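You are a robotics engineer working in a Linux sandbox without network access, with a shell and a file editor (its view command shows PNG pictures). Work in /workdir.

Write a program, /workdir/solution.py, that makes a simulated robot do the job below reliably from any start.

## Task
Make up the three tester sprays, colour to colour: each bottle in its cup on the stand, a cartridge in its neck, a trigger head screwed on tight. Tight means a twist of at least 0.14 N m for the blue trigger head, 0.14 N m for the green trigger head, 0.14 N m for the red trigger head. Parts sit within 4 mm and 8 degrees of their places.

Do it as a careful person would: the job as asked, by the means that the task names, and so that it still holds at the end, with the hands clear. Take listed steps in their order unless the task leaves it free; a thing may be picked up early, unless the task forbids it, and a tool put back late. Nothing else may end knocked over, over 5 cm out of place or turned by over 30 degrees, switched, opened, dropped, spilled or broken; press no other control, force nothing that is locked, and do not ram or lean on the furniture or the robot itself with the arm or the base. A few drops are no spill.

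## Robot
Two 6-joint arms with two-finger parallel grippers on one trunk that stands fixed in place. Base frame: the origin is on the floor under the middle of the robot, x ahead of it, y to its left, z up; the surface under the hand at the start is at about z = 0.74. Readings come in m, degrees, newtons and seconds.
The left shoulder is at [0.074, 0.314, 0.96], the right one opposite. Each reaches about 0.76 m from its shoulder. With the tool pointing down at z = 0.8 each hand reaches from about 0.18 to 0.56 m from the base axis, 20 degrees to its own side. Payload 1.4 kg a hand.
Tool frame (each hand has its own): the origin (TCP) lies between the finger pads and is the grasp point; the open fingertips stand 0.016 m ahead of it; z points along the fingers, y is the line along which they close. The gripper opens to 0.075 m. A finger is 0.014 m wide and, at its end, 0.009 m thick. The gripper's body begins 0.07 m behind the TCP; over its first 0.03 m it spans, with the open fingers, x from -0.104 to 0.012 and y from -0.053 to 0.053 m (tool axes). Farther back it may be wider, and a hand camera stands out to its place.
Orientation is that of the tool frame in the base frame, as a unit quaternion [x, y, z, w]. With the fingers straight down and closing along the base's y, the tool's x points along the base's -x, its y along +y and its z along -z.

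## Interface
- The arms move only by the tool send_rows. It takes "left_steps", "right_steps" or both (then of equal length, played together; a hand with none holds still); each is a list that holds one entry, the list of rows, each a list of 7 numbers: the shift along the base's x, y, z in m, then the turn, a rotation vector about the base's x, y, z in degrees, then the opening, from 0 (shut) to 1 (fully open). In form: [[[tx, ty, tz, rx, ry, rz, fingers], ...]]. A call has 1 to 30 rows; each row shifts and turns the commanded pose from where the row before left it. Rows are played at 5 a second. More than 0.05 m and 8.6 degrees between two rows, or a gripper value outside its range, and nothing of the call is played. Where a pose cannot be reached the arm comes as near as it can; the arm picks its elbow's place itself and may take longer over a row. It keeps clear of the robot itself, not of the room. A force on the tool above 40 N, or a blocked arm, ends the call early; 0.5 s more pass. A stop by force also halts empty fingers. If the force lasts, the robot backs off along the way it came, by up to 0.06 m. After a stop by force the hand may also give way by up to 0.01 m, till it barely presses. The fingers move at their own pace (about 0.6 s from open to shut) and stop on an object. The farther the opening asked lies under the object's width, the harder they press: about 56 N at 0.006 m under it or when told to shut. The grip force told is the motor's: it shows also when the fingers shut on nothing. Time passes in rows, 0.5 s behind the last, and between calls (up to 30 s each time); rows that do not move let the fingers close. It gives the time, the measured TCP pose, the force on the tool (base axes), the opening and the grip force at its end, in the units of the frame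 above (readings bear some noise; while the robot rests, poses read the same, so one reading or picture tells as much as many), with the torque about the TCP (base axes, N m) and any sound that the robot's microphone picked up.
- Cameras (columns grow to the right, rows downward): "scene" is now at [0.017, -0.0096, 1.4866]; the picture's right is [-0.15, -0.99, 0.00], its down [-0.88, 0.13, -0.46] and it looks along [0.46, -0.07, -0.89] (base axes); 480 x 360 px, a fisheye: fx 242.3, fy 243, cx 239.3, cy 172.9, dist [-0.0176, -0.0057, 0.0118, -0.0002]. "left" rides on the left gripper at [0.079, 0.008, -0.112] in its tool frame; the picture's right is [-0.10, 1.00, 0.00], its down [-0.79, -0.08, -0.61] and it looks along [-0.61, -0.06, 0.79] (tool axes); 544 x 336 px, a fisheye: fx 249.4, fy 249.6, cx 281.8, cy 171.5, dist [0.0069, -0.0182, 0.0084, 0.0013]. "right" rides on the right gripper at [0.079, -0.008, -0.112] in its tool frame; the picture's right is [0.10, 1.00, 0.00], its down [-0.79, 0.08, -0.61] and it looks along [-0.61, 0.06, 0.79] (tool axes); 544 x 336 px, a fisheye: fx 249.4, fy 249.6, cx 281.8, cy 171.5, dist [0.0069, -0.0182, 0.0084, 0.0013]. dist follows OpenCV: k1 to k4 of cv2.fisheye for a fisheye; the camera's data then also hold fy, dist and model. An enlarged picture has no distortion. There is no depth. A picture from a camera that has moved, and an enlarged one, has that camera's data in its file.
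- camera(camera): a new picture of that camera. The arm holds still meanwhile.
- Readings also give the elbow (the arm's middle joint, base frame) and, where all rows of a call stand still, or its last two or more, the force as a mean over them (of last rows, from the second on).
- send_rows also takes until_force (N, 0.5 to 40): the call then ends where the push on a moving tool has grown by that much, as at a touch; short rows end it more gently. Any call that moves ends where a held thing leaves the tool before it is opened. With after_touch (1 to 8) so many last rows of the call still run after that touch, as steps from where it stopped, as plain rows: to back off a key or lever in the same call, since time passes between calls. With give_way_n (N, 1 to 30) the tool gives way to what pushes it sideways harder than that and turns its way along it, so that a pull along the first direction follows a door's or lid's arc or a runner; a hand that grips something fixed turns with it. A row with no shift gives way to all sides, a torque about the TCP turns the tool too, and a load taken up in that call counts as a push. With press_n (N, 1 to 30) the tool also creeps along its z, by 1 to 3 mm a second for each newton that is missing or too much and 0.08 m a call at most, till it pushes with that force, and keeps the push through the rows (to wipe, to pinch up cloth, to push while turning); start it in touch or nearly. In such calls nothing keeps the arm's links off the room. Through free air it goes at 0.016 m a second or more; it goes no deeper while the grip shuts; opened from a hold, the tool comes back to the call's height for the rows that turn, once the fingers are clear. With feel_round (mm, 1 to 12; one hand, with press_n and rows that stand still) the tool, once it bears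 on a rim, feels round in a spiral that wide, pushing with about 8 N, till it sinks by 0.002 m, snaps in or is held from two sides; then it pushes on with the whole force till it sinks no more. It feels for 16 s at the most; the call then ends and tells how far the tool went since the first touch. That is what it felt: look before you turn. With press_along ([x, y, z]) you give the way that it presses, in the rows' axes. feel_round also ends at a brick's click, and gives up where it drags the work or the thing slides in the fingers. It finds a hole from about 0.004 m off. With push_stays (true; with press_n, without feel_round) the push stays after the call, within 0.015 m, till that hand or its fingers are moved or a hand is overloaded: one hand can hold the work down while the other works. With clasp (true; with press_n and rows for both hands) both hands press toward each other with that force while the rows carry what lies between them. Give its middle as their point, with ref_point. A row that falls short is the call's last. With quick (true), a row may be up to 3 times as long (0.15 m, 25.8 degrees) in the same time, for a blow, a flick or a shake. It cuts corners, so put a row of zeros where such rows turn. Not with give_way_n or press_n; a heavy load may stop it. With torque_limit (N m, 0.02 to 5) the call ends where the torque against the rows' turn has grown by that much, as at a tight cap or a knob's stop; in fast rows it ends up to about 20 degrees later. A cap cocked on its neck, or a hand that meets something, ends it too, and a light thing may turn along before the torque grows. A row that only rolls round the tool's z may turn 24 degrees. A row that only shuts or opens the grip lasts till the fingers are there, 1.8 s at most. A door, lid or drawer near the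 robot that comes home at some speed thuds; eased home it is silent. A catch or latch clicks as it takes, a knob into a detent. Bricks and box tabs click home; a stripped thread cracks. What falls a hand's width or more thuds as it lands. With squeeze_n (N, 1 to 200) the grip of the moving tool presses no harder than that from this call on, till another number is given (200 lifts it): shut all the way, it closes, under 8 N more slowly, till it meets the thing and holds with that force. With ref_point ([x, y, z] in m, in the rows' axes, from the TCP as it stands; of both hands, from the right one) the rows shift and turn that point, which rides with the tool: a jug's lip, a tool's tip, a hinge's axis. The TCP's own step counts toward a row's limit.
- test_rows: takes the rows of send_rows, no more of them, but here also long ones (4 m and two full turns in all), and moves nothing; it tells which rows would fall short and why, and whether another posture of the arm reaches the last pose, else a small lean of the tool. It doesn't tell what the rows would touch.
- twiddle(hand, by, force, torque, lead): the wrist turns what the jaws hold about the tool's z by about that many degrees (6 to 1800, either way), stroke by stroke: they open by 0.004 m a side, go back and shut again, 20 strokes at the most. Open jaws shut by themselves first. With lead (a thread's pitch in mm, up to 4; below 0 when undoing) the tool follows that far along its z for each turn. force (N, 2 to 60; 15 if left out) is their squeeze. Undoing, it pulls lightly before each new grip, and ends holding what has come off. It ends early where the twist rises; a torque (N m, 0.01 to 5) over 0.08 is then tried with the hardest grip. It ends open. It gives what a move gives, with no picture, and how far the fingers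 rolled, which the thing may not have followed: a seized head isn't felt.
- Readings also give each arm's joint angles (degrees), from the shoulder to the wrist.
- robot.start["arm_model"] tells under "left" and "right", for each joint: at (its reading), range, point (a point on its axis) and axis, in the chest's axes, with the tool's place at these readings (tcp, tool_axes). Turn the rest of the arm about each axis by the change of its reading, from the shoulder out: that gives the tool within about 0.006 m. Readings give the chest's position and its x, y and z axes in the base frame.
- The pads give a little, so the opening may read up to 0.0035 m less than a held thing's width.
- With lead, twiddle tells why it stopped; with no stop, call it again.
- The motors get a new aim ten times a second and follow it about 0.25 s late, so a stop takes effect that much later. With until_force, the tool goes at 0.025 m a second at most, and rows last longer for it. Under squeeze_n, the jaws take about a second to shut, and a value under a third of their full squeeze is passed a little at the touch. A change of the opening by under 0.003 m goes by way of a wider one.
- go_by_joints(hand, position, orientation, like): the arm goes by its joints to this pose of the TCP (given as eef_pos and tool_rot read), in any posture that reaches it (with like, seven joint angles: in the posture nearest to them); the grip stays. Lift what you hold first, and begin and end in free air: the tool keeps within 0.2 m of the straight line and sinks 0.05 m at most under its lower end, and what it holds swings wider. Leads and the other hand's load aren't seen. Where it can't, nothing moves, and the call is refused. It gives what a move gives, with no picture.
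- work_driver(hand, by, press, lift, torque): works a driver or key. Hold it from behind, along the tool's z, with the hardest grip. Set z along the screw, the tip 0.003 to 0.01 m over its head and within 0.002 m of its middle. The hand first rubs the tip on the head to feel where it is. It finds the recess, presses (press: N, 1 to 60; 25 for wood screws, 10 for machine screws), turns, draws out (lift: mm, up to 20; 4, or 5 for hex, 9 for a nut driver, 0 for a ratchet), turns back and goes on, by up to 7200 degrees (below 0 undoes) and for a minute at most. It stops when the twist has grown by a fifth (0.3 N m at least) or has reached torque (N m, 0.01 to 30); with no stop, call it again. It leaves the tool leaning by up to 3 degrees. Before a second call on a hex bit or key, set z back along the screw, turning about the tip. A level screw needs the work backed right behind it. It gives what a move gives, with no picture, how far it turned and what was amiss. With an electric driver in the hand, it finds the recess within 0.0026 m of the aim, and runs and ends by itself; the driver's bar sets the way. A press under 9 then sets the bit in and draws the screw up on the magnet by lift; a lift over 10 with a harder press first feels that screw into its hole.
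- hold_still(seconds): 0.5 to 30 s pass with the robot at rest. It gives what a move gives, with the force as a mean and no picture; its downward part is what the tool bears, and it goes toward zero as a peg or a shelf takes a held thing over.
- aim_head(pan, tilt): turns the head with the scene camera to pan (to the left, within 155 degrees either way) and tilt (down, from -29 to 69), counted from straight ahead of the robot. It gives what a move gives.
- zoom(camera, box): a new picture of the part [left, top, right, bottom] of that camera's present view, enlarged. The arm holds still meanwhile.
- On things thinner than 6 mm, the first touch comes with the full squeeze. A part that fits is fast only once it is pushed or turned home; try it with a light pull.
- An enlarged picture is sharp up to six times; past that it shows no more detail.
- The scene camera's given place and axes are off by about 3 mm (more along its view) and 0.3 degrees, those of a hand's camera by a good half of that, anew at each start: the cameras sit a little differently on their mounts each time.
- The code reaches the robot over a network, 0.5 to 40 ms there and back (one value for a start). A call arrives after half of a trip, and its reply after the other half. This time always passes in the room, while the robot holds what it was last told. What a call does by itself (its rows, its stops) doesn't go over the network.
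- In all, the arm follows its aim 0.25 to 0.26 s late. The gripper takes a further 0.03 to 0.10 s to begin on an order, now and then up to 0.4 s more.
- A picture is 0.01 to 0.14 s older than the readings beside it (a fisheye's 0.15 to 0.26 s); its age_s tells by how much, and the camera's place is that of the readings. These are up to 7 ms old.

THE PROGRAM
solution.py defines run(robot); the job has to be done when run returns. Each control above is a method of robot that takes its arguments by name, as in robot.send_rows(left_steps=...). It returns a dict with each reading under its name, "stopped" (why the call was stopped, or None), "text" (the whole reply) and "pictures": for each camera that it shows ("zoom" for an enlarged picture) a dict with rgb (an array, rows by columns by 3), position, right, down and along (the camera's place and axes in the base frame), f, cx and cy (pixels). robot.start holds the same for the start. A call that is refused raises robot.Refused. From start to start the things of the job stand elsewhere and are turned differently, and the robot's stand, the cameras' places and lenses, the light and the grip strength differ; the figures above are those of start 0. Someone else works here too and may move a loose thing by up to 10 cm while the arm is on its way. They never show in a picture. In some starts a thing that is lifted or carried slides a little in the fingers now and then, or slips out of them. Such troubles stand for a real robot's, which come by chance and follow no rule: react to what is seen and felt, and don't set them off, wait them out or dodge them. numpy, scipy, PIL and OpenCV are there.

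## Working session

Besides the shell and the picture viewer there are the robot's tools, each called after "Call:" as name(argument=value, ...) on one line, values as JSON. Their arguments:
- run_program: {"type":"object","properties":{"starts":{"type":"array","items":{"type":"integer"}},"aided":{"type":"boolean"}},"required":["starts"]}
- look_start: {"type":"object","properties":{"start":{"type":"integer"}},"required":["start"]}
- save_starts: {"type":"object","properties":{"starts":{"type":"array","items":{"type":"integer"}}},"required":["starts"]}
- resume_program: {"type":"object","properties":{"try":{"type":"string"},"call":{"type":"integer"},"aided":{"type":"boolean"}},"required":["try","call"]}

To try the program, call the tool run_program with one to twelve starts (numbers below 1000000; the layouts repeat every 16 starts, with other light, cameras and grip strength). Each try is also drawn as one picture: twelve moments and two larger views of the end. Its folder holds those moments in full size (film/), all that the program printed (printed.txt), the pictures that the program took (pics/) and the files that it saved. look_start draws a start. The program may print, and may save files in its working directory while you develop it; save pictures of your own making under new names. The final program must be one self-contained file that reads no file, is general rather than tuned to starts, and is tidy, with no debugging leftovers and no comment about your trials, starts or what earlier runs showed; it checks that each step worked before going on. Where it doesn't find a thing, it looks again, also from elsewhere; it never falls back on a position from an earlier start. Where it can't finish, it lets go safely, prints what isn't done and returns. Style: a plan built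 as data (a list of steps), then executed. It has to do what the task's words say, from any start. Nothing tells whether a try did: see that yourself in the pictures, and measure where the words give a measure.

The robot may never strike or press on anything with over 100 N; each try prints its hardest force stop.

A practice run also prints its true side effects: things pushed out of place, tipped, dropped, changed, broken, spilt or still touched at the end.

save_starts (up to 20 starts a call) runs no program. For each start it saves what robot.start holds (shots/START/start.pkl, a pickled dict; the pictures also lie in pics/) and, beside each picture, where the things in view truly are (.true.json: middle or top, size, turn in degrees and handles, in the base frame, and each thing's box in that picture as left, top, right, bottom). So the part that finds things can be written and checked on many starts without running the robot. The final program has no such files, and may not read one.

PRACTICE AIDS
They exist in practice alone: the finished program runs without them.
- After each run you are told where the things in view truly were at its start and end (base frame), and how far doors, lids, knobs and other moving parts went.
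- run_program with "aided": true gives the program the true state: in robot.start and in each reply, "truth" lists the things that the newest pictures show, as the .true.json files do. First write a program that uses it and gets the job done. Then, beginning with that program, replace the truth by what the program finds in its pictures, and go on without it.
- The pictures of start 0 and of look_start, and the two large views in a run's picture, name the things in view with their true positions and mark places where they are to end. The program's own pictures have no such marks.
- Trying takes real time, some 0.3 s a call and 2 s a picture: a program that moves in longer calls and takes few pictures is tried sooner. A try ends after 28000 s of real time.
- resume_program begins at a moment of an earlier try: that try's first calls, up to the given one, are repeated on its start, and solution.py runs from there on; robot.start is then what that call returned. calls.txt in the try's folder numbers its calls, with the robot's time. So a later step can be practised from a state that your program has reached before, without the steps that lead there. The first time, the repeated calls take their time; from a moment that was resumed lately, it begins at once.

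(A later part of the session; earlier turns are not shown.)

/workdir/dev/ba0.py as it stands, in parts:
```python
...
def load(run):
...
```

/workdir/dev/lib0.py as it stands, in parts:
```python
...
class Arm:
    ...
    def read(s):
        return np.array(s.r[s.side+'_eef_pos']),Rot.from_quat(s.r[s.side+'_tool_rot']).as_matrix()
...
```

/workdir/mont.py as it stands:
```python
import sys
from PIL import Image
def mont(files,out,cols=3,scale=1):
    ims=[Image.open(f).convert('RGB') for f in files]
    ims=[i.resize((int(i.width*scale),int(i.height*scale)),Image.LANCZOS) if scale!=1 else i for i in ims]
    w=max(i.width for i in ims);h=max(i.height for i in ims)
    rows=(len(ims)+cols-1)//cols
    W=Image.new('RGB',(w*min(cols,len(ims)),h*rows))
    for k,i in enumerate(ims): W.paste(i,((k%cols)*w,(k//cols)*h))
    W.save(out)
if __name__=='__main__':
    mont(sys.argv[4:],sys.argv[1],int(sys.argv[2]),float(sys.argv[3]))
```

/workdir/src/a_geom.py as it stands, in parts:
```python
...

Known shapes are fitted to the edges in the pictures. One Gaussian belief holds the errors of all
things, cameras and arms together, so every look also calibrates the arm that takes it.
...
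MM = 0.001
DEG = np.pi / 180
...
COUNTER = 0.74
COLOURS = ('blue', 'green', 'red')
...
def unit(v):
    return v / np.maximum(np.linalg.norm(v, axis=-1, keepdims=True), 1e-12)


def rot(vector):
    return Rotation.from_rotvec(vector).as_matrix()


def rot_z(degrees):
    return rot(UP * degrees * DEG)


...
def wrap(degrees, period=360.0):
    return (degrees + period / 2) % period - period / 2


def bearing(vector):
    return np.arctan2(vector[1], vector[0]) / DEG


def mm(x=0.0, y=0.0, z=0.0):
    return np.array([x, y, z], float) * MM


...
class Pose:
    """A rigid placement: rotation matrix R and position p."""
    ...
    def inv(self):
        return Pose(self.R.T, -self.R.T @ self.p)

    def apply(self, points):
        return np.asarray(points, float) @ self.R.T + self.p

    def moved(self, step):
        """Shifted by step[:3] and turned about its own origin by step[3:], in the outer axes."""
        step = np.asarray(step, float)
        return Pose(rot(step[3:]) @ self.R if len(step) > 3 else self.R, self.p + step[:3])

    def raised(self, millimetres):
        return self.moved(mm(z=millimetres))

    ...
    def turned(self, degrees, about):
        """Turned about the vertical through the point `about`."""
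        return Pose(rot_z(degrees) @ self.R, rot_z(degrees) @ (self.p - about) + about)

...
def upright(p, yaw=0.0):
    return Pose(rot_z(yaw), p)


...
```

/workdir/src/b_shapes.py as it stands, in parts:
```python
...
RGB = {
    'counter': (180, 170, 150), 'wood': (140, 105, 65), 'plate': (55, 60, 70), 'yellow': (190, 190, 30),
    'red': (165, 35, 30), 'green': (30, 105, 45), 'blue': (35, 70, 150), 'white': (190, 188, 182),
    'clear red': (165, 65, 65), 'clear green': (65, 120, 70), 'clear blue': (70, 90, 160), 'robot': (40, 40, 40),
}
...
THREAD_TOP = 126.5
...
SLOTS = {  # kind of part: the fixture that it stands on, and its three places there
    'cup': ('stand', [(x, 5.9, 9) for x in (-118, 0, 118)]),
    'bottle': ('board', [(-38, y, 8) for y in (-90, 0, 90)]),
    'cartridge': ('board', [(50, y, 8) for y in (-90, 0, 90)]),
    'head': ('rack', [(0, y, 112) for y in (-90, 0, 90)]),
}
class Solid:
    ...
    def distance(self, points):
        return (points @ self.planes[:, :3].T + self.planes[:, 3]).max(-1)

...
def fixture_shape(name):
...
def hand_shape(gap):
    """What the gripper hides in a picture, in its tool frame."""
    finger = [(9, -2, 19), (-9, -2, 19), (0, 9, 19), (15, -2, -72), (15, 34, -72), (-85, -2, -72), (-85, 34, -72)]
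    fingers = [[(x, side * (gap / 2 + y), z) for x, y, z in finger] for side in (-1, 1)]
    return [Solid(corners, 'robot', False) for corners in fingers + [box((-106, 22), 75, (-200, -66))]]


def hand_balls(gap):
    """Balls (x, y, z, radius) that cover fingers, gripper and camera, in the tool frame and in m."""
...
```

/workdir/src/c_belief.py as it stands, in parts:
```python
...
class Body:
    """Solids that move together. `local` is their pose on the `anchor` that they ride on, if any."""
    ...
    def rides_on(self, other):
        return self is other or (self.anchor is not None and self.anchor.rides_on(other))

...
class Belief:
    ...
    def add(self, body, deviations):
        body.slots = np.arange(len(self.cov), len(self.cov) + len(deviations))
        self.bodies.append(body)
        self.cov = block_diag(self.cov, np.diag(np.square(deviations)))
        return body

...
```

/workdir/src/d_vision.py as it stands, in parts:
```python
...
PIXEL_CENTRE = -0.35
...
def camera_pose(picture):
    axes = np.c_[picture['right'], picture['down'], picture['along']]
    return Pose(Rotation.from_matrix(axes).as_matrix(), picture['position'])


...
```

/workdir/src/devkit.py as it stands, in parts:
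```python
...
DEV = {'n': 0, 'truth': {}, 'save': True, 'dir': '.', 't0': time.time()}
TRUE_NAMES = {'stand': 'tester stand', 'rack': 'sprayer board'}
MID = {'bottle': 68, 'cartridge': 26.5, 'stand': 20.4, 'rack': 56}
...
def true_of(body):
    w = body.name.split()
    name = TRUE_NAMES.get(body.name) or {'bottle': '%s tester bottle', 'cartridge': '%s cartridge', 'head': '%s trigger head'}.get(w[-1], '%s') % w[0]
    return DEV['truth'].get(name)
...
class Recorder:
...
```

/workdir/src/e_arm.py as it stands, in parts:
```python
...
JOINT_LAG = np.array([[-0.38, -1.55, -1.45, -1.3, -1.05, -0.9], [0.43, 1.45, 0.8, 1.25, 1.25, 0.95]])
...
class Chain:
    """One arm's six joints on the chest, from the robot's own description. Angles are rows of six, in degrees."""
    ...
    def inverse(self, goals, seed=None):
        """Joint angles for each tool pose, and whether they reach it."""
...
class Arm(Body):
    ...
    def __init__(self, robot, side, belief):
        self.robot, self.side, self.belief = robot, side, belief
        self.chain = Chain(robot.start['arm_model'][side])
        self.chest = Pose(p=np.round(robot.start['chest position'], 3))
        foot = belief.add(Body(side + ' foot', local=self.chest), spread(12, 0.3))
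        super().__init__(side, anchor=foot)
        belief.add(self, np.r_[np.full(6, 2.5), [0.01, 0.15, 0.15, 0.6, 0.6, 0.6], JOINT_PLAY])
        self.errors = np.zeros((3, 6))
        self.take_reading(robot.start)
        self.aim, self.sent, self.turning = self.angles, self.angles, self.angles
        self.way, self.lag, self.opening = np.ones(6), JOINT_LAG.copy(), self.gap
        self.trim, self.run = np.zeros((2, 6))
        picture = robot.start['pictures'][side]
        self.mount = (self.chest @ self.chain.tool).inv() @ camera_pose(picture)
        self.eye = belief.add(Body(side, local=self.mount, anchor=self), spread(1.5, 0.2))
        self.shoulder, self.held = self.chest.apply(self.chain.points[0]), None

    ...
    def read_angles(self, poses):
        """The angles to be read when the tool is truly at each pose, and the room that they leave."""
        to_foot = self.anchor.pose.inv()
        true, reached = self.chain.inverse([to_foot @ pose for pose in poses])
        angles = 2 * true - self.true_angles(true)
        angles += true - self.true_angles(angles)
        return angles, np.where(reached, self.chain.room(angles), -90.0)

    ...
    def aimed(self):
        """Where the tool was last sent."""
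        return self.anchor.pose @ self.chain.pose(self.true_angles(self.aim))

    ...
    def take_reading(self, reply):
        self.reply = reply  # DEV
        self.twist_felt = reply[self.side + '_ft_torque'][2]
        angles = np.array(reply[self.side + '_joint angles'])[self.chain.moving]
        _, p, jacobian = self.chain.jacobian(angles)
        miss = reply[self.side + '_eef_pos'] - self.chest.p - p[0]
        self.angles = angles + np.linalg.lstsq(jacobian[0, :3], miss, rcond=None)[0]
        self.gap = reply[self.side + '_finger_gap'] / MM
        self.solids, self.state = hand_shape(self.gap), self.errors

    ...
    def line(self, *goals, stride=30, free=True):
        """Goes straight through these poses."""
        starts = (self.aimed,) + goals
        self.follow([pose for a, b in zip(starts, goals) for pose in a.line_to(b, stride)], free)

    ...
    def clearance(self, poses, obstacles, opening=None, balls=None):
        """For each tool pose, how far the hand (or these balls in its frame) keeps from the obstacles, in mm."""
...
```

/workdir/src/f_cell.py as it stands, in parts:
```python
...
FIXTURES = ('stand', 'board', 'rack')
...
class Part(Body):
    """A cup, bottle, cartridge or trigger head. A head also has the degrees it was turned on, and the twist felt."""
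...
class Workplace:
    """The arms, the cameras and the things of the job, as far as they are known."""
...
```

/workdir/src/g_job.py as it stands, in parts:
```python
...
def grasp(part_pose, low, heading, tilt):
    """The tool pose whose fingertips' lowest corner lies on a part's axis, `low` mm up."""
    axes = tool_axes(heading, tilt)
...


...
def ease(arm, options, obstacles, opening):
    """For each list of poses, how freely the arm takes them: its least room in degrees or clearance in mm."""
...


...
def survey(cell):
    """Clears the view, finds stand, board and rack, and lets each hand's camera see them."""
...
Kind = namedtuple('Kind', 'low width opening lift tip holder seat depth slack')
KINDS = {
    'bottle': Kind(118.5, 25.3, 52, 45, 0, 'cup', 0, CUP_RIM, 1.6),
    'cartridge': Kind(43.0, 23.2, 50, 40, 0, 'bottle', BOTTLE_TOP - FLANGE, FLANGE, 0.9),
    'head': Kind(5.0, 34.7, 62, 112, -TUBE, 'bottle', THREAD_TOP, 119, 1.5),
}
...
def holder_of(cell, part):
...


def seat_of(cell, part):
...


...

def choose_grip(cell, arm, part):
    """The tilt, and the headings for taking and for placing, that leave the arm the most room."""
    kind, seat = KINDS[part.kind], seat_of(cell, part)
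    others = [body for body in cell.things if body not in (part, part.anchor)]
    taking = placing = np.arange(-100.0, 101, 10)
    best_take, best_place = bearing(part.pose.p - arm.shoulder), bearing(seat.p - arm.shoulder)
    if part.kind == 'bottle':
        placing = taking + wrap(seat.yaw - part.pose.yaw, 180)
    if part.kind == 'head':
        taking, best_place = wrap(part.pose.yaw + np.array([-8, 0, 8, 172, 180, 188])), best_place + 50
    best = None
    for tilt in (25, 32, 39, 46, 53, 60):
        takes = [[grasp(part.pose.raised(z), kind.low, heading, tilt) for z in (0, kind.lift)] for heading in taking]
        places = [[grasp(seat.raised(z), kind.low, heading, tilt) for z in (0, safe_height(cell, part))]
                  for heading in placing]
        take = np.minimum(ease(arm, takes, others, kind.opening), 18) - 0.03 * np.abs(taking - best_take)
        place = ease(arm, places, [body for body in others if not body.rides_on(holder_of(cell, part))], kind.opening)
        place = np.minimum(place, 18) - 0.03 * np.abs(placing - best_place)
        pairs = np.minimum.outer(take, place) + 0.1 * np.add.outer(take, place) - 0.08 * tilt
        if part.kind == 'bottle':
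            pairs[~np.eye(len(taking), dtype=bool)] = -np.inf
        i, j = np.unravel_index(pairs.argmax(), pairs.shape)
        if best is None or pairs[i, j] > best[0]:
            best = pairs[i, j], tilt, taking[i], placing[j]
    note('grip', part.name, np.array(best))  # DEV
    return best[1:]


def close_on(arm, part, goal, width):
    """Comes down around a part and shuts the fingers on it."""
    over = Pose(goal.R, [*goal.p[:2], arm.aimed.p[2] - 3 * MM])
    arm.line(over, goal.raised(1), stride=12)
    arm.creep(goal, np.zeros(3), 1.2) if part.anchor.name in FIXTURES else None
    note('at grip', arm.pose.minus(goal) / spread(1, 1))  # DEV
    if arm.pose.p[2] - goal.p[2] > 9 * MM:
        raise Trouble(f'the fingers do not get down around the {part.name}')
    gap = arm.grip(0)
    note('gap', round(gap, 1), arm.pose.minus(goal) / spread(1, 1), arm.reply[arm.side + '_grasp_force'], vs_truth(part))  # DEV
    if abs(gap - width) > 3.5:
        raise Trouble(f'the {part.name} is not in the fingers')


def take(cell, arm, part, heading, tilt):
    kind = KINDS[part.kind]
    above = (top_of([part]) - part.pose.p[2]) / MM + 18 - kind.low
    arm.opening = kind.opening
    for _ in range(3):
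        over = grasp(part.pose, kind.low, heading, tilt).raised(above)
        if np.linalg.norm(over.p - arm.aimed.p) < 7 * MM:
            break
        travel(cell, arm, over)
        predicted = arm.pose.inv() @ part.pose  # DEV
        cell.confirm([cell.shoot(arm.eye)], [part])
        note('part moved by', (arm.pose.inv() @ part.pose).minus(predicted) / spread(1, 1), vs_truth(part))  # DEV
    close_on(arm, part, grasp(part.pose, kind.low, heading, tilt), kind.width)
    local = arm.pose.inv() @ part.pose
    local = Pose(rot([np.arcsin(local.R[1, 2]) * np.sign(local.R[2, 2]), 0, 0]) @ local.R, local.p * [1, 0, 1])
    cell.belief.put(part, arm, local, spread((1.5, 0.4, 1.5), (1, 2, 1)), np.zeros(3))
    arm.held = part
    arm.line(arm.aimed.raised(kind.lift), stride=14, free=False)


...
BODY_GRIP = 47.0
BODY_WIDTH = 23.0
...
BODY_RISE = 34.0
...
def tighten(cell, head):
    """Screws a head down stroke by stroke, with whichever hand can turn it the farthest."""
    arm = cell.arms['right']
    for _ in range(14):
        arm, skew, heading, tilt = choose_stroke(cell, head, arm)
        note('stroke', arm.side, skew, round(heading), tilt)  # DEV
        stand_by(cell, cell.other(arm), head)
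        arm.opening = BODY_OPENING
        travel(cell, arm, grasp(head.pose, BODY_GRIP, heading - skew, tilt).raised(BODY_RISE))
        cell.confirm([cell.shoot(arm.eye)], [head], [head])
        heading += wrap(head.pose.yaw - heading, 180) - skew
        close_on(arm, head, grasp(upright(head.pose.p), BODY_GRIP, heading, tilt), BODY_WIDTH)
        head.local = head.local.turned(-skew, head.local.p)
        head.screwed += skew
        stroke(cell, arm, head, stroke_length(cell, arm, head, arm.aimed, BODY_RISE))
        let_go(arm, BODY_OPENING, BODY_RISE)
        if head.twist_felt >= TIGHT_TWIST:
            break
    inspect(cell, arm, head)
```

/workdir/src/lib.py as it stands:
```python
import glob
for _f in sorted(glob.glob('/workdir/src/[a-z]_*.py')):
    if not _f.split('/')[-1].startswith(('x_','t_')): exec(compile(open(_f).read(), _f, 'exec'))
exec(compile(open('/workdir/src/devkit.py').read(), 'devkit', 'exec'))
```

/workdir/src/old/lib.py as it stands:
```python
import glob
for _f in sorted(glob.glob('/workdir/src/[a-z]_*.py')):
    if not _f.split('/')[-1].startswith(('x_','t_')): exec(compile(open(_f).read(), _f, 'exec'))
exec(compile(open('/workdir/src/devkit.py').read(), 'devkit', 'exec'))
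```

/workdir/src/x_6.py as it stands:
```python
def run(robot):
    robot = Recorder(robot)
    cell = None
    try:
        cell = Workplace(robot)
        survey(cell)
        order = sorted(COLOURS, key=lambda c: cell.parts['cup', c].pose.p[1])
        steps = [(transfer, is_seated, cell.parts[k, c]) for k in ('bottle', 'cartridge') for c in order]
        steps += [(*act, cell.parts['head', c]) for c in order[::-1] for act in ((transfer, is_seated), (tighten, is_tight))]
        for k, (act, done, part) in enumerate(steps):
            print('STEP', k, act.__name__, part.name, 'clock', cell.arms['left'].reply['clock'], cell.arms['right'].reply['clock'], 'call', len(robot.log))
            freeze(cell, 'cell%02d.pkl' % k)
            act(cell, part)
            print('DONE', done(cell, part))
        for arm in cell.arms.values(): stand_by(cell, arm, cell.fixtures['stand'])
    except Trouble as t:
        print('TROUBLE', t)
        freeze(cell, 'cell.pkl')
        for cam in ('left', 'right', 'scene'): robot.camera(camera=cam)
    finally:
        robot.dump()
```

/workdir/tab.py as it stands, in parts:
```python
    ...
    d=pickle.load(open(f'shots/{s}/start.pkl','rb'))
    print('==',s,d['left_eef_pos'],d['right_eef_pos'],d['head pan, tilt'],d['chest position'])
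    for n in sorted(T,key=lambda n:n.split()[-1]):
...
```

```bash
cd /workdir/src; cat > mock.py <<'EOF'
import json, glob, copy
class Mock:
    class Refused(Exception): pass
    def __init__(self, n, seed=0, events=None):
        self.start = pickle.load(open('/workdir/shots/%d/start.pkl' % n, 'rb'))
        self.rng = np.random.default_rng(seed + n); self.clock = 0; self.calls = 0; self.pics = 0; self.events = events or (lambda m: None)
        T = {}
        for f in glob.glob('/workdir/shots/%d/**/*.true.json' % n, recursive=True):
            for x in json.load(open(f))['things']: T[x['name']] = x
        self.fix = {k: Body(k, fixture_shape(k)) for k in FIXTURES}
        for k, name in (('stand', 'tester stand'), ('rack', 'sprayer board')): self.fix[k].local = upright([*T[name]['centre'][:2], COUNTER], T[name]['yaw'])
        c = np.mean([T[c + ' tester bottle']['centre'] for c in COLOURS], 0); self.fix['board'].local = upright([c[0], c[1] - 0.038, COUNTER], -90)
        self.parts = {}
        for kind, (f, slots) in SLOTS.items():
            for i, c in enumerate(COLOURS):
                p = self.parts[kind, c] = Part(kind, c); p.anchor = self.fix[f]
                if kind != 'cup':
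                    t = T[{'bottle': '%s tester bottle', 'cartridge': '%s cartridge', 'head': '%s trigger head'}[kind] % c]['centre']
                    i = np.argmin([np.linalg.norm(p.anchor.pose.apply(mm(*s))[:2] - t[:2]) for s in slots])
                p.local = Pose(p=mm(*slots[i]))
        self.arms = {}
        for side in ('left', 'right'):
            a = self.arms[side] = Body(side); a.chain = Chain(self.start['arm_model'][side]); a.q = np.array(self.start[side + '_joint angles'])[a.chain.moving]
            a.cmd = a.chain.pose(a.q); a.qc = a.q.copy(); a.gap = 75.0; a.held = None; a.off = self.rng.normal(size=6) * 1.2; a.torque = 0
            a.mount = (Pose(p=[0, 0, 0.96]) @ a.chain.tool).inv() @ camera_pose(self.start['pictures'][side]); self.place(a)
        self.head = camera_pose(self.start['pictures']['scene']); self.warned = set(); self.rays = {}; self.pan = self.start['head pan, tilt']
    def place(self, a):
        a.local = Pose(p=[0, 0, 0.96]) @ a.chain.pose(a.q + a.off); a.solids = hand_shape(a.gap)
    def reply(self, stopped=None):
        r = {'stopped': stopped, 'clock': round(self.clock, 1), 'pictures': {}, 'text': ''}
        for s, a in self.arms.items():
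            q = np.zeros(7); q[a.chain.moving] = a.q
            r.update({s + '_eef_pos': list(a.chain.pose(a.q).p + [0, 0, 0.96]), s + '_joint angles': list(q.round(1)), s + '_finger_gap': a.gap * MM, s + '_force': [0, 0, 0], s + '_ft_torque': [0, 0, 0.12 + a.torque], s + '_grasp_force': 50.0 * (a.gap < 40)})
        return r
    def warn(self, *a):
        if a[:2] not in self.warned: self.warned.add(a[:2]); print('   MOCK', *a, 'at %.0f' % self.clock)
    def holder(self, p): return self.parts[KINDS[p.kind].holder, p.colour]
    def grip(self, a, want):
        if a.held and want > a.gap + 1:
            p, a.held = a.held, None
            if p.anchor is a: self.settle(p)
        if a.held: return
        if want < 20:
            for p in self.parts.values():
                if p.kind == 'cup' or p.anchor in self.arms.values(): continue
                pad = np.array([a.pose.apply(mm(x, 0, z)) for x in (-6, 0, 6) for z in (0, 7, 14)])
                loc = p.pose.inv().apply(pad)
                inside = [s for s in p.solids if s.traced and s.distance(loc).min() < 1 * MM]
                if inside and not (p.kind != 'head' and any(q.anchor is p and q.kind == 'head' for q in self.parts.values())):
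                    y = p.pose.R.T @ a.pose.R[:, 1]; want = max(np.ptp(s.corners @ y) for s in inside) / MM - 1.2
                    a.held = p
                    if p.kind == 'head' and p.anchor.name.endswith('bottle'):
                        if want < 33 or abs(a.pose.p[2] - p.pose.p[2]) > 0.04:
                            skew = wrap(p.pose.yaw - a.pose.heading, 180); want = 23; p.screwed += skew; p.local = p.local.turned(-skew, p.local.p)
                    else:
                        loc = a.pose.inv() @ p.pose; off = loc.apply(mm(z=(p.pose.inv().apply(a.pose.p))[2] / MM))[1]
                        if abs(off) > 3 * MM: self.warn('off-centre grip', p.name, off / MM)
                        p.local = Pose(rot([0, self.rng.normal() * 1.5 * DEG, 0]), [0, -off, 0]) @ loc; p.anchor = a
                    break
        a.gap = max(want, 0)
    def settle(self, p):
        h = self.holder(p); loc = h.pose.inv() @ p.pose; k = KINDS[p.kind]
        if np.linalg.norm(loc.p[:2]) < 5 * MM and loc.p[2] / MM < k.seat + k.depth:
            p.anchor, p.local = h, upright(mm(z=k.seat), loc.yaw if p.kind != 'bottle' else np.clip(wrap(loc.yaw, 180), -5, 5)); return
        self.drop(p)
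    def drop(self, p, where=None):
        P = p.pose; k = KINDS[p.kind]
        if where is None and P.lean < 6 and p.kind != 'head' and P.p[2] < COUNTER + 0.012:
            p.anchor, p.local = None, upright([*P.p[:2], COUNTER], P.yaw); print('   MOCK stood', p.name); return
        R = rot_z(self.rng.uniform(0, 360)) @ rot([90 * DEG, 0, 0]); r = {'bottle': 19.2, 'cartridge': 12.3, 'head': 18}[p.kind]
        xy = where if where is not None else P.p[:2]
        p.anchor, p.local = None, Pose(R, [*xy, COUNTER + r * MM]); print('   MOCK dropped', p.name, p.local.p, 'axis', bearing(R[:, 2]))
    def send_rows(self, left_steps=None, right_steps=None, torque_limit=None, squeeze_n=None):
        self.calls += 1; self.clock += 0.6; stopped = None
        side, rows = ('left', left_steps[0]) if left_steps else ('right', right_steps[0]); a = self.arms[side]
        assert 1 <= len(rows) <= 30
        for row in rows:
            assert np.linalg.norm(row[:3]) <= 0.05 and np.linalg.norm(row[3:6]) <= 8.6, row
        for row in rows:
            self.clock += 0.2; a.cmd = a.cmd.moved(np.array(row[:6]) * np.repeat([1, DEG], 3))
            q, ok = a.chain.inverse([a.cmd], a.qc); a.qc = q[0]
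            if not ok[0] or (a.qc < a.chain.limits[0] - .01).any() or (a.qc > a.chain.limits[1] + .01).any(): self.warn('unreachable', side, a.cmd.p)
            h0 = a.pose.heading; a.q = np.clip(a.q, a.qc - JOINT_LAG[1] * 1.05, a.qc - JOINT_LAG[0] * 0.95); self.place(a)
            if abs(row[6] * 75 - a.gap) > 3 and not (a.held and row[6] * 75 < a.gap): self.clock += 0.4 * (not any(row[:6])); self.grip(a, row[6] * 75); self.place(a)
            p = a.held; a.torque = 0
            if p and p.anchor is a:
                h = self.holder(p); loc = h.pose.inv() @ p.pose; k = KINDS[p.kind]; tip = loc.apply(mm(z=k.tip)); z = loc.p[2] / MM - k.seat
                if k.depth - 8 < z < k.depth and 2.2 * k.slack * MM < np.linalg.norm(tip[:2]) < 0.03: self.warn('misses holder', p.name, tip[:2] / MM)
                if p.kind == 'head' and z < 1 and np.linalg.norm(tip[:2]) < 0.01: self.settle(p)
            elif p:
                d = h0 - a.pose.heading; d = min(d, 540 - p.screwed + 0.0); over = h0 - a.pose.heading - d; a.over = max(getattr(a, 'over', 0) + over, 0) if p.screwed + d >= 540 else 0
                p.screwed += d; p.local = upright(mm(z=THREAD_TOP - p.screwed / 120), p.local.yaw - d); a.torque = np.clip((p.screwed - 511) / 29, 0, 1) * 0.2 + 0.14 * a.over
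                if a.torque > 1.2: self.warn('hard stop', p.name, a.torque)
                if torque_limit and a.torque > torque_limit: stopped = 'stopped: torque'; a.cmd = a.chain.pose(a.q); a.qc = a.q.copy(); break
            balls = hand_balls(a.gap); c = a.pose.apply(balls[:, :3])
            if c[:, 2].min() < COUNTER + 0.004: self.warn('hand on counter', side)
            for b in [*self.fix.values(), *self.parts.values(), self.arms['left' if side == 'right' else 'right']]:
                if b is p or np.linalg.norm(b.pose.p - a.pose.p) > 0.45: continue
                pts, rad = c, balls[:, 3]
                d = min((s.distance(b.pose.inv().apply(pts)) - rad).min() for s in b.solids)
                if d < -3 * MM and a.gap > 45 or d < -9 * MM: self.warn('hand touches', b.name, side, round(d / MM))
                if p and p.anchor is a and b is not self.holder(p) and b.anchor is not self.holder(p) and b is not self.holder(p).anchor and b.name != SLOTS[p.kind][0]:
                    pts = p.pose.apply(np.concatenate([s.corners[::3] for s in p.solids])); d = min(s.distance(b.pose.inv().apply(pts)).min() for s in b.solids)
                    if d < -2 * MM: self.warn(p.name + ' touches', b.name, round(d / MM))
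            stopped = self.events(self)
            if stopped: a.cmd = a.chain.pose(a.q); a.qc = a.q.copy(); break
        return self.reply(stopped)
    def aim_head(self, pan, tilt):
        self.clock += 1.1; pivot = self.head.p
        self.head = Pose(rot_z(pan) @ rot([0, (tilt - self.pan[1]) * DEG, 0]) @ rot_z(-self.pan[0]) @ self.head.R, pivot); self.pan = pan, tilt
        return self.reply()
    def eye(self, cam):
        if cam == 'scene': return self.head, self.head
        a = self.arms[cam]; return a.pose @ a.mount, Pose(p=[0, 0, 0.96]) @ a.chain.pose(a.q) @ a.mount
    def unproject(self, P, uv):
        xy = (uv - [P['cx'] + PIXEL_CENTRE, P['cy'] + PIXEL_CENTRE]) / [P['f'], P.get('fy', P['f'])]; r = np.linalg.norm(xy, axis=-1) + 1e-9
        if 'dist' in P:
            th = r.copy(); k = P['dist']
            for _ in range(6): t2 = np.minimum(th, 1.4) ** 2; th = r / (1 + t2 * (k[0] + t2 * (k[1] + t2 * (k[2] + t2 * k[3]))))
        else: th = np.arctan(r)
        return np.concatenate([xy / r[..., None] * np.sin(th)[..., None], np.cos(th)[..., None]], -1)
    def render(self, P, w, h, true, told):
        self.pics += 1
        rays = self.unproject(P, np.stack(np.meshgrid(np.arange(w), np.arange(h)), -1).reshape(-1, 2).astype(float)) @ true.R.T
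        depth = np.full(len(rays), np.inf); img = np.tile(np.float32(RGB['counter']), (len(rays), 1))
        for clear in (False, True):
            for b in [*self.fix.values(), *self.parts.values(), *self.arms.values()]:
                ss = [s for s in b.solids if s.clear == clear]
                if not ss: continue
                pose = b.pose; e = pose.inv().apply(true.p); cs = np.concatenate([s.corners for s in ss]); c = cs.mean(0); rad = np.linalg.norm(cs - c, axis=1).max(); to = pose.apply(c) - true.p
                near = np.nonzero((to @ to - np.maximum(rays @ to, 0) ** 2 < rad ** 2))[0]; lr = rays[near] @ pose.R
                for s in ss:
                    d = s.depth(e, lr); m = d < depth[near]; i = near[m]; depth[i] = d[m]
                    img[i] = np.float32(RGB[s.colour]) if not clear else 0.85 * np.float32(RGB[s.colour]) + 0.15 * img[i]
        img = cv2.GaussianBlur(img.reshape(h, w, 3), (0, 0), 0.7) + self.rng.normal(size=(h, w, 3)) * 2
        return dict(P, rgb=np.clip(img, 0, 255).astype(np.uint8), position=told.p, right=told.R[:, 0], down=told.R[:, 1], along=told.R[:, 2])
    def camera(self, camera):
        P = self.start['pictures'][camera]; h, w = P['rgb'].shape[:2]
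        return {'pictures': {camera: self.render(P, w, h, *self.eye(camera))}, 'text': ''}
    def zoom(self, camera, box):
        P = self.start['pictures'][camera]; l, t, r, b = box; true, told = self.eye(camera)
        h, w = P['rgb'].shape[:2]; assert 0 <= l < r <= w and 0 <= t < b <= h, box
        z = self.unproject(P, np.array([(l + r) / 2, (t + b) / 2])); x = unit(np.cross([0, 1, 0], z)); turn = Pose(np.c_[x, np.cross(z, x), z])
        f = 200 / np.tan((r - l) / 2 / P['f'])
        return {'pictures': {'zoom': self.render({'f': f, 'cx': 200, 'cy': 200}, 400, 400, true @ turn, told @ turn)}, 'text': ''}
    def verdict(self):
        bad = [p.name for p in self.parts.values() if p.kind != 'cup' and (p.anchor is not self.holder(p) or p.kind == 'head' and p.screwed < 535)]
        print('VERDICT', bad or 'ok', 'clock %.0f calls %d pics %d' % (self.clock, self.calls, self.pics))
EOF
cat > t_mock.py <<'EOF'
import sys
exec(open('/workdir/src/lib.py').read()); exec(open('/workdir/src/mock.py').read())
exec(compile(open('/workdir/src/'+sys.argv[1]).read(), sys.argv[1], 'exec'))
DEV['save'] = False
for n in sys.argv[2:]:
    print('=== layout', n); m = Mock(int(n)); run(m); m.verdict()
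EOF
time python3 t_mock.py x_6.py 4 > /tmp/m4.txt 2>&1; grep -v creep /tmp/m4.txt | cut -c1-170 | head -120
```

```text
=== layout 4
  look 1 sceneZ+scene [] 2s
    stand [446.84  -1.22 740.01] -72.05110753829953 
  look 2 sceneZ+scene [] 4s
    board [421.23 316.38 740.  ] -89.98643253230985 
  look 3 sceneZ+scene [bhea:23 ghea:66 rhea:64] 5s
  look 4 sceneZ+scene [rac:69 bhea:40] 5s
  look 5 sceneZ+scene [rac:15 bhea:44 ghea:42 rhea:11] 6s
    rack [ 425.04 -250.76  740.  ] -94.71030387991898 
  look 6 left [boa:26 rac:58 rcup:56 bbot:15 rbot:25 bhea:6 ghea:6] 7s
    moved by [ -7.1  -13.31  -0.47  -0.83   2.6    0.75]
  look 7 left [rac:44 bhea:21] 8s
    moved by [ 3.06  0.43  0.22 -0.15 -1.01  0.19]
  look 8 right [boa:63 rac:6 ghea:7 rhea:21] 9s
    moved by [13.03 -7.44  6.22  0.29 -0.99 -2.37]
  look 9 right [boa:51 rac:3 rcup:57 bhea:9 ghea:12 rhea:14] 10s
    moved by [-1.56  0.63  0.08 -0.05  0.5   0.08]
STEP 0 transfer red bottle clock 11.7 16.7 call 16
    grip red bottle [ 17.02  39.   -30.   -11.95]
  look 10 left [boa:27 rac:57 bbot:5 gbot:5 rbot:9 bhea:6 rhea:7] 11s
    confirm [('red bottle', 9)]
TROUBLE the red bottle is not seen where it should be
real time 11 {'send_rows': 0, 'camera': 1, 'zoom': 0} cpu 18
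VERDICT ['blue bottle', 'green bottle', 'red bottle', 'blue cartridge', 'green cartridge', 'red cartridge', 'blue head', 'green head', 'red head'] clock 20 calls 8 pics 1
real	0m12.730s
user	0m17.989s
sys	0m0.472s
```

```bash
cd /workdir/src; mkdir -p /tmp/mk; cat > /tmp/t.py <<'EOF'
exec(open('/workdir/src/lib.py').read()); exec(open('/workdir/src/mock.py').read())
m=Mock(4); print({k:(v.pose.p,v.pose.yaw) for k,v in m.fix.items()})
DEV['dir']='/tmp/mk'
cell=Workplace(Recorder(m)); survey(cell)
EOF
python3 /tmp/t.py | head -3; cd /workdir; python3 mont.py /tmp/m.png 1 1 /tmp/mk/look001.jpg /tmp/mk/look002.jpg /tmp/mk/look006.jpg
```

```text
{'stand': (array([0.44, 0.01, 0.74]), np.float64(-72.0)), 'board': (array([0.45, 0.32, 0.74]), np.float64(-89.99999999999999)), 'rack': (array([ 0.46, -0.27,  0.74]), np.float64(-95.0))}
  look 1 sceneZ+scene [] 3s
    stand [446.84  -1.22 740.01] -72.05110753829953 
```

View /tmp/m.png

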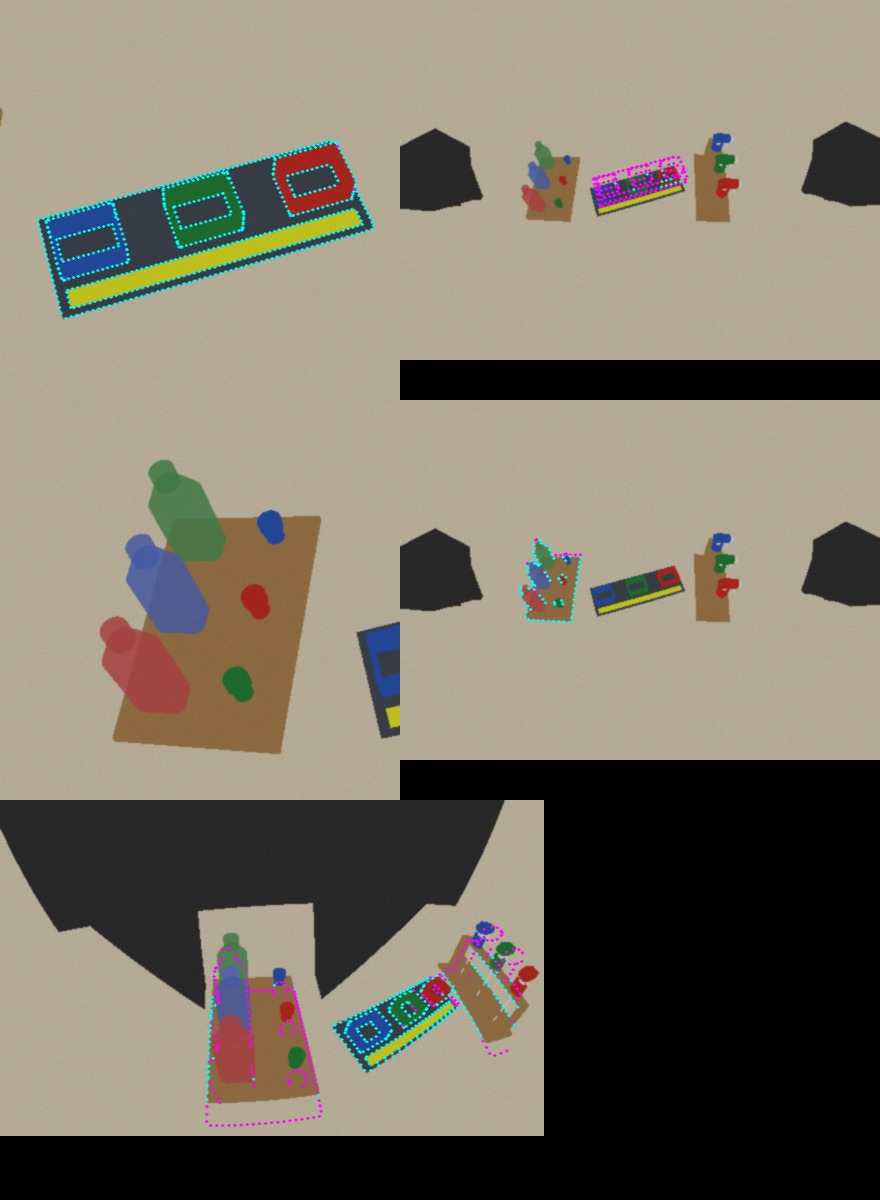

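```bash
cd /workdir/src; python3 - <<'EOF'
s=open('mock.py').read()
a=s.index("        z = self.unproject(P, np.array([(l + r) / 2"); b=s.index("    def verdict")
s=s[:a]+'''        z = self.unproject(P, np.array([[l, (t + b) / 2], [r, (t + b) / 2], [(l + r) / 2, t], [(l + r) / 2, b]], float)); z = z[:, :2] / z[:, 2:]
        f = 400 / np.ptp(z, axis=0).max(); c = 200 - f * (z.min(0) + z.max(0)) / 2
        return {'pictures': {'zoom': self.render({'f': f, 'cx': c[0], 'cy': c[1]}, 400, 400, true, told)}, 'text': ''}
'''+s[b:]
open('mock.py','w').write(s)
EOF
export OMP_NUM_THREADS=1 OPENBLAS_NUM_THREADS=1; time python3 t_mock.py x_6.py 4 > /tmp/m4.txt 2>&1; grep -v creep /tmp/m4.txt | cut -c1-150 | grep -E "STEP|DONE|MOCK|TROUBLE|VERD|grip [a-z]|stroke|route|Error|line " | head -120
```

```text
STEP 0 transfer red bottle clock 11.7 16.7 call 15
    grip red bottle [ 17.04  39.   -30.   -12.08]
DONE True
STEP 1 transfer green bottle clock 36.7 18.1 call 33
    grip green bottle [ 17.76  32.   -30.   -12.3 ]
DONE True
STEP 2 transfer blue bottle clock 59.3 38.1 call 51
    grip blue bottle [ 18.6   25.   -20.    -2.24]
DONE True
STEP 3 transfer red cartridge clock 79.9 60.5 call 69
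    grip red cartridge [ 18.31  39.     0.   -40.  ]
DONE True
STEP 4 transfer green cartridge clock 100.5 81.7 call 87
    grip green cartridge [ 19.47  25.   -10.   -40.  ]
DONE True
STEP 5 transfer blue cartridge clock 123.3 101.9 call 106
    grip blue cartridge [ 19.46  25.     0.   -30.  ]
DONE True
STEP 6 transfer blue head clock 144.9 124.5 call 125
    grip blue head [-0.81 53.   76.53 90.  ]
    route 0 -20
TROUBLE the right arm finds no free way to [0.41 0.11 1.03]
VERDICT ['blue head', 'green head', 'red head'] clock 156 calls 79 pics 54
real	0m51.884s
user	0m51.286s
sys	0m1.020s
```

```bash
cd /workdir/src; cat > t_head.py <<'EOF'
exec(open('/workdir/src/lib.py').read()); exec(open('/workdir/src/mock.py').read())
tilts=(25,32,39,46,53,60,67)
for n in range(16):
    m=Mock(n); cell=Workplace(m); a=cell.arms['right']
    for k,f in m.fix.items(): cell.fixtures[k].local=f.local; cell.found.append(cell.fixtures[k])
    for k,p in m.parts.items(): cell.parts[k].anchor=cell.fixtures[p.anchor.name]; cell.parts[k].local=p.local
    for kind in ('bottle','cartridge'):
        for c in COLOURS:
            p=cell.parts[kind,c]; p.anchor=holder_of(cell,p); p.local=Pose(p=mm(z=KINDS[kind].seat))
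    for c in ('blue',):
        p=cell.parts['head',c]; seat=seat_of(cell,p); others=[b for b in cell.things if b not in (p,p.anchor)]
        rad=bearing(p.pose.p-a.shoulder); out=[]
        for skew in (10,22):
            out.append(np.array([ease(a,[[grasp(p.pose.raised(z),5,wrap(p.pose.yaw+f+s),t) for z in (0,10)] for f in (0,180) for s in (-skew,skew)],others,62).max() for t in tilts]).astype(int))
        hs=np.arange(0,101,10); o2=[b for b in others if not b.rides_on(holder_of(cell,p))]
        top=np.array([ease(a,[[grasp(seat.raised(133),5,h,t)] for h in hs],o2,62).max() for t in tilts]).astype(int)
        both=np.array([ease(a,[[grasp(seat.raised(z),5,h,t) for z in (0,133)] for h in hs],o2,62) for t in tilts])
        print(n,c,'slot %.2f rel %.0f'%(p.pose.p[0],wrap(p.pose.yaw-rad,180)),*out,'d %.3f'%np.linalg.norm((seat.p-a.shoulder)[:2]),top,both.max(1).astype(int),hs[both.argmax(1)])
EOF
python3 t_head.py
```

```text
0 blue slot 0.55 rel -86 [9 7 6 4 5 4 7] [11  7  4  1 -1 -3 -6] d 0.601 [-90 -90 -90  11  36  52  64] [-90 -90 -90  11  31  27  28] [ 0  0  0 50 50 10 10]
1 blue slot 0.53 rel 89 [9 7 6 4 3 2 1] [11  7  4  1 -4 -7 -6] d 0.562 [-90 -90  12  37  53  63  60] [-90 -90  12  33  34  38  38] [ 0  0 50 60 20 10 20]
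2 blue slot 0.54 rel 74 [10 11 10  7  3  2  1] [11  7  4  1 -1 -3 -6] d 0.615 [-90 -90 -90 -90  29  46  59] [-90 -90 -90 -90  27  27  33] [ 0  0  0  0 50 20 10]
3 blue slot 0.54 rel -87 [9 7 6 4 5 4 7] [11  7  4  1 -1 -3 -6] d 0.620 [-90 -90 -90 -90  25  44  57] [-90 -90 -90 -90  25  25  24] [ 0  0  0  0 40 40  0]
4 blue slot 0.55 rel 82 [9 7 6 4 3 2 1] [11  7  4  1 -4 -7 -6] d 0.547 [-90 -90  24  44  58  60  56] [-90 -90  24  34  42  45  41] [ 0  0 50 30 20 20 20]
5 blue slot 0.53 rel -88 [ 9  7  6  4  3  2 -2] [11  7  4  1 -1 -7 -6] d 0.603 [-90 -90 -90   8  35  51  63] [-90 -90 -90   8  28  32  33] [ 0  0  0 50 60 20 20]
6 blue slot 0.54 rel 79 [9 7 6 4 3 2 1] [11  7  4  1 -1 -3 -6] d 0.608 [-90 -90 -90  -1  32  49  61] [-90 -90 -90  -1  29  28  31] [ 0  0  0 50 50 10 10]
7 blue slot 0.55 rel 81 [9 7 6 4 3 2 1] [11  7  4  1 -1 -3 -6] d 0.585 [-90 -90 -90  24  43  57  64] [-90 -90 -90  24  32  33  35] [ 0  0  0 50 60 10 10]
8 blue slot 0.54 rel 83 [9 7 6 4 3 2 1] [11  7  4  1 -1 -7 -6] d 0.580 [-90 -90 -90  27  46  59  64] [-90 -90 -90  27  32  39  41] [ 0  0  0 50 20 20 20]
9 blue slot 0.54 rel 89 [9 7 6 4 5 3 1] [11  7  4  1 -1 -3 -6] d 0.599 [-90 -90 -90  13  37  52  64] [-90 -90 -90  13  29  27  31] [ 0  0  0 50 50 10 10]
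10 blue slot 0.53 rel -73 [10 11 14 12  8  3 -6] [11  7  4  1 -1 -3 -6] d 0.614 [-90 -90 -90 -90  29  46  59] [-90 -90 -90 -90  29  24  31] [ 0  0  0  0 50 60 10]
11 blue slot 0.54 rel 78 [9 8 6 4 3 2 1] [11  7  4  1 -1 -3 -6] d 0.584 [-90 -90 -90  25  44  58  64] [-90 -90 -90  25  30  36  32] [ 0  0  0 50 20 10 10]
12 blue slot 0.54 rel 76 [10 11  9  6  3  2  1] [11  7  4  1 -1 -3 -6] d 0.574 [-90 -90 -90  31  48  61  62] [-90 -90 -90  29  34  38  38] [ 0  0  0 50 20 10 20]
13 blue slot 0.53 rel 87 [9 7 6 4 5 3 1] [11  7  4  1 -1 -4 -6] d 0.594 [-90 -90 -90  18  40  54  66] [-90 -90 -90  18  28  32  33] [ 0  0  0 50 70 20 20]
14 blue slot 0.53 rel 78 [10 10  7  4  3  2  1] [11  7  4  1 -1 -3 -6] d 0.563 [-90 -90  11  36  52  63  60] [-90 -90  11  34  34  38  35] [ 0  0 50 60 10 10 20]
15 blue slot 0.53 rel 77 [10 10  8  4  3  2  1] [11  7  4  1 -1 -5 -6] d 0.556 [-90 -90  18  40  55  62  58] [-90 -90  18  35  39  41  42] [ 0  0 50 70 20 20 20]
```

```bash
cd /workdir/src; python3 - <<'EOF'
s=open('t_head.py').read()
a=s.index("    for c in ('blue',):")
s=s[:a]+'''    for c,t in (('blue',50),('green',44),('red',32)):
        p=cell.parts['head',c]; others=[b for b in cell.things if b not in (p,p.anchor)]
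        rad=bearing(p.pose.p-a.shoulder); out=[]
        for f in (0,180):
            h=wrap(p.pose.yaw+f); h-=np.sign(h)*10
            poses=[grasp(p.pose.raised(z),5,h,t) for z in (0,40,80,112)]
            out+=['| h %4.0f'%h,a.read_angles(poses)[1].astype(int),a.clearance(poses[:1],others,50).astype(int)]
        print(n,c[0],'d %.2f'%np.linalg.norm((p.pose.p-a.shoulder)[:2]),*out)
'''
open('t_head.py','w').write(s)
EOF
python3 t_head.py
```

```text
0 b d 0.49 | h  -75 [22 13  3 -8] [10] | h   85 [  5  -4 -90 -90] [8]
0 g d 0.40 | h  -75 [30 26 18 10] [11] | h   85 [17 14  6 -1] [10]
0 r d 0.31 | h  -75 [35 31 22 15] [17] | h   85 [21 21 14  7] [17]
1 b d 0.47 | h  -78 [ 17   9   0 -10] [-12] | h   82 [20 12  3 -5] [8]
1 g d 0.38 | h  -78 [21 20 12  5] [11] | h   82 [24 23 15  7] [10]
1 r d 0.29 | h  -78 [25 25 17 10] [17] | h   82 [29 28 19 12] [17]
2 b d 0.48 | h  -90 [-90 -90 -90 -90] [10] | h   70 [29 29 29 21] [8]
2 g d 0.40 | h  -90 [  0  -1 -10 -18] [-15] | h   70 [36 36 36 29] [10]
2 r d 0.31 | h  -90 [ 0  0  0 -4] [17] | h   70 [38 42 34 27] [17]
3 b d 0.48 | h  -75 [22 14  4 -6] [10] | h   85 [  8   0 -90 -90] [8]
3 g d 0.40 | h  -75 [29 26 17 10] [11] | h   85 [18 15  7  0] [10]
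3 r d 0.31 | h  -75 [34 31 22 14] [17] | h   85 [21 21 14  7] [17]
4 b d 0.49 | h  -85 [ -4 -90 -90 -90] [10] | h   75 [28 23 14  5] [8]
4 g d 0.40 | h  -85 [10  8  0 -7] [7] | h   75 [34 33 24 17] [10]
4 r d 0.31 | h  -85 [13 13  9  2] [17] | h   75 [43 36 27 19] [17]
5 b d 0.47 | h  -70 [21 12  3 -6] [-19] | h   90 [ 14   6  -3 -17] [8]
5 g d 0.38 | h  -70 [25 24 15  8] [11] | h   90 [20 19 10  3] [10]
5 r d 0.29 | h  -70 [30 29 20 12] [17] | h   90 [24 24 16  9] [17]
6 b d 0.48 | h  -88 [-10 -90 -90 -90] [10] | h   72 [28 28 20 12] [8]
6 g d 0.40 | h  -88 [  6   4  -4 -11] [-14] | h   72 [34 34 29 22] [10]
6 r d 0.31 | h  -88 [8 8 7 0] [17] | h   72 [41 39 30 22] [17]
7 b d 0.49 | h  -86 [ -8 -90 -90 -90] [10] | h   74 [28 23 14  5] [8]
7 g d 0.40 | h  -86 [ 9  7 -1 -9] [-18] | h   74 [34 34 25 18] [10]
7 r d 0.31 | h  -86 [12 12  9  2] [17] | h   74 [43 36 27 20] [17]
8 b d 0.48 | h  -82 [  2  -7 -90 -90] [9] | h   78 [28 22 13  4] [8]
8 g d 0.39 | h  -82 [12 11  2 -4] [11] | h   78 [34 32 23 16] [10]
8 r d 0.30 | h  -82 [14 14 11  4] [17] | h   78 [40 35 25 18] [17]
9 b d 0.49 | h  -74 [ 12   3  -9 -90] [10] | h   86 [ 17   8  -1 -90] [8]
9 g d 0.40 | h  -74 [21 18 10  3] [-2] | h   86 [25 22 14  7] [10]
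9 r d 0.31 | h  -74 [25 25 17  9] [17] | h   86 [30 28 19 12] [17]
10 b d 0.47 | h  -58 [30 30 30 25] [6] | h  102 [-90 -90 -90 -90] [8]
10 g d 0.39 | h  -58 [36 36 36 31] [11] | h  102 [ -2  -2 -10 -18] [10]
10 r d 0.30 | h  -58 [36 40 35 28] [17] | h  102 [-2 -2 -2 -5] [17]
11 b d 0.48 | h  -89 [-11 -90 -90 -90] [10] | h   71 [28 28 23 15] [8]
11 g d 0.39 | h  -89 [  4   3  -5 -13] [-13] | h   71 [35 35 31 24] [10]
11 r d 0.31 | h  -89 [ 6  6  6 -1] [17] | h   71 [39 40 31 23] [17]
12 b d 0.48 | h  -96 [-16 -90 -90 -90] [10] | h   64 [29 29 27 20] [8]
12 g d 0.39 | h  -96 [  0   0  -7 -15] [3] | h   64 [35 35 34 27] [10]
12 r d 0.30 | h  -96 [ 2  2  2 -3] [17] | h   64 [38 42 33 26] [17]
13 b d 0.47 | h  -77 [ 13   4  -5 -20] [10] | h   83 [23 15  6 -2] [8]
13 g d 0.38 | h  -77 [18 17  9  2] [11] | h   83 [27 26 17 10] [10]
13 r d 0.29 | h  -77 [21 21 15  8] [17] | h   83 [32 30 21 14] [17]
14 b d 0.47 | h  -95 [ -6 -21 -90 -90] [10] | h   65 [28 28 24 16] [8]
14 g d 0.38 | h  -95 [  3   3  -4 -11] [0] | h   65 [35 35 31 24] [10]
14 r d 0.30 | h  -95 [5 5 5 0] [17] | h   65 [37 40 31 23] [17]
15 b d 0.47 | h  -91 [-10 -90 -90 -90] [10] | h   69 [29 29 25 18] [8]
15 g d 0.39 | h  -91 [  2   2  -5 -13] [-3] | h   69 [35 35 32 25] [10]
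15 r d 0.30 | h  -91 [ 4  4  4 -1] [17] | h   69 [38 41 32 24] [17]
```

```bash
cd /workdir/src; python3 - <<'EOF'
s=open('g_job.py').read()
s=s.replace("'head': Kind(5.0, 34.7, 62, 112,","'head': Kind(5.0, 34.7, 52, 112,")
s=s.replace('''def choose_grip(''','''def lifted(arm, part, heading, tilt, height):
    """The tool `height` mm over its hold on a part. Over a head it swings toward the arm, for more reach."""
    swing = np.clip(bearing(part.pose.p - arm.shoulder) - heading, -18, 18) * (part.kind == 'head')
    kind = KINDS[part.kind]
    return grasp(part.pose, kind.low, heading + swing * height / kind.lift, tilt).raised(height)


def choose_grip(''')
s=s.replace("takes = [[grasp(part.pose.raised(z), kind.low, heading, tilt) for z in (0, kind.lift)] for heading in taking]",
 "takes = [[lifted(arm, part, heading, tilt, kind.lift * share) for share in (0, 0.4, 1)] for heading in taking]")
s=s.replace("np.array([-8, 0, 8, 172, 180, 188])","np.array([-9, 0, 9, 171, 180, 189])")
s=s.replace("for tilt in (25, 32, 39, 46, 53, 60):","for tilt in range(25, 61, 5):")
s=s.replace('''def close_on(arm, part, goal, width):
    """Comes down around a part and shuts the fingers on it."""
    over = Pose(goal.R, [*goal.p[:2], arm.aimed.p[2] - 3 * MM])
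    arm.line(over, goal.raised(1), stride=12)
''','''def close_on(arm, part, over, goal, width):
    """Comes down around a part and shuts the fingers on it."""
    arm.line(over, goal.raised(1), stride=12)
''')
s=s.replace("over = grasp(part.pose, kind.low, heading, tilt).raised(above)","over = lifted(arm, part, heading, tilt, above)")
s=s.replace("close_on(arm, part, grasp(part.pose, kind.low, heading, tilt), kind.width)","""over, goal, out = (lifted(arm, part, heading, tilt, height) for height in (above - 4, 0, kind.lift))
    close_on(arm, part, over, goal, kind.width)""")
s=s.replace("arm.line(arm.aimed.raised(kind.lift), stride=14, free=False)","arm.line(out, stride=14, free=False)")
s=s.replace("close_on(arm, head, grasp(upright(head.pose.p), BODY_GRIP, heading, tilt), BODY_WIDTH)","""goal = grasp(upright(head.pose.p), BODY_GRIP, heading, tilt)
        close_on(arm, head, goal.raised(BODY_RISE - 6), goal, BODY_WIDTH)""")
open('g_job.py','w').write(s)
EOF
export OMP_NUM_THREADS=1 OPENBLAS_NUM_THREADS=1; (python3 t_mock.py x_6.py 4 > /tmp/m4.txt 2>&1 &  python3 t_mock.py x_6.py 3 > /tmp/m3.txt 2>&1; wait);  for n in 4 3; do grep -v creep /tmp/m$n.txt | cut -c1-150 | grep -E "STEP|False|MOCK|TROUBLE|VERD|grip [a-z]|stroke|route|Error|line " | tail -42; done
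```

```text
STEP 0 transfer red bottle clock 11.7 16.7 call 15
    grip red bottle [ 16.98  40.   -30.   -12.08]
STEP 1 transfer green bottle clock 36.9 18.1 call 33
    grip green bottle [ 17.62  30.   -40.   -22.22]
    route 0 -12
STEP 2 transfer blue bottle clock 58.5 38.3 call 51
    grip blue bottle [ 18.6   25.   -20.    -2.26]
STEP 3 transfer red cartridge clock 79.1 59.7 call 69
    grip red cartridge [ 18.23  40.     0.   -40.  ]
STEP 4 transfer green cartridge clock 99.7 80.9 call 87
    grip green cartridge [ 19.47  25.   -10.   -40.  ]
STEP 5 transfer blue cartridge clock 122.3 101.1 call 106
    grip blue cartridge [ 19.46  25.     0.   -30.  ]
STEP 6 transfer blue head clock 143.9 123.5 call 125
    grip blue head [11.28 40.   84.42 70.  ]
    route 0 -19
TROUBLE the right arm finds no free way to [0.41 0.12 1.03]
VERDICT ['blue head', 'green head', 'red head'] clock 155 calls 79 pics 54
STEP 0 transfer red bottle clock 13.1 18.1 call 15
    grip red bottle [ 18.9   25.   -10.   -34.08]
STEP 1 transfer green bottle clock 36.3 18.1 call 32
    grip green bottle [ 18.84  30.     0.   -24.59]
STEP 2 transfer blue bottle clock 57.3 18.1 call 49
    grip blue bottle [ 18.98  30.    10.   -14.27]
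STEP 3 transfer red cartridge clock 76.5 18.1 call 66
    grip red cartridge [ 19.43  25.     0.   -50.  ]
STEP 4 transfer green cartridge clock 96.5 18.1 call 84
    grip green cartridge [ 19.43  25.   -10.   -30.  ]
STEP 5 transfer blue cartridge clock 116.5 18.1 call 102
    grip blue cartridge [ 19.47  25.     0.   -20.  ]
STEP 6 transfer blue head clock 135.9 18.1 call 120
    grip blue head [  5.74  55.   -76.62  40.  ]
STEP 7 tighten blue head clock 138.5 165.7 call 139
    stroke left 0 -8 42
    stroke left 0 87 24
TROUBLE the left arm cannot reach [0.5  0.14 1.  ]
VERDICT ['blue head', 'green head', 'red head'] clock 181 calls 88 pics 61
```

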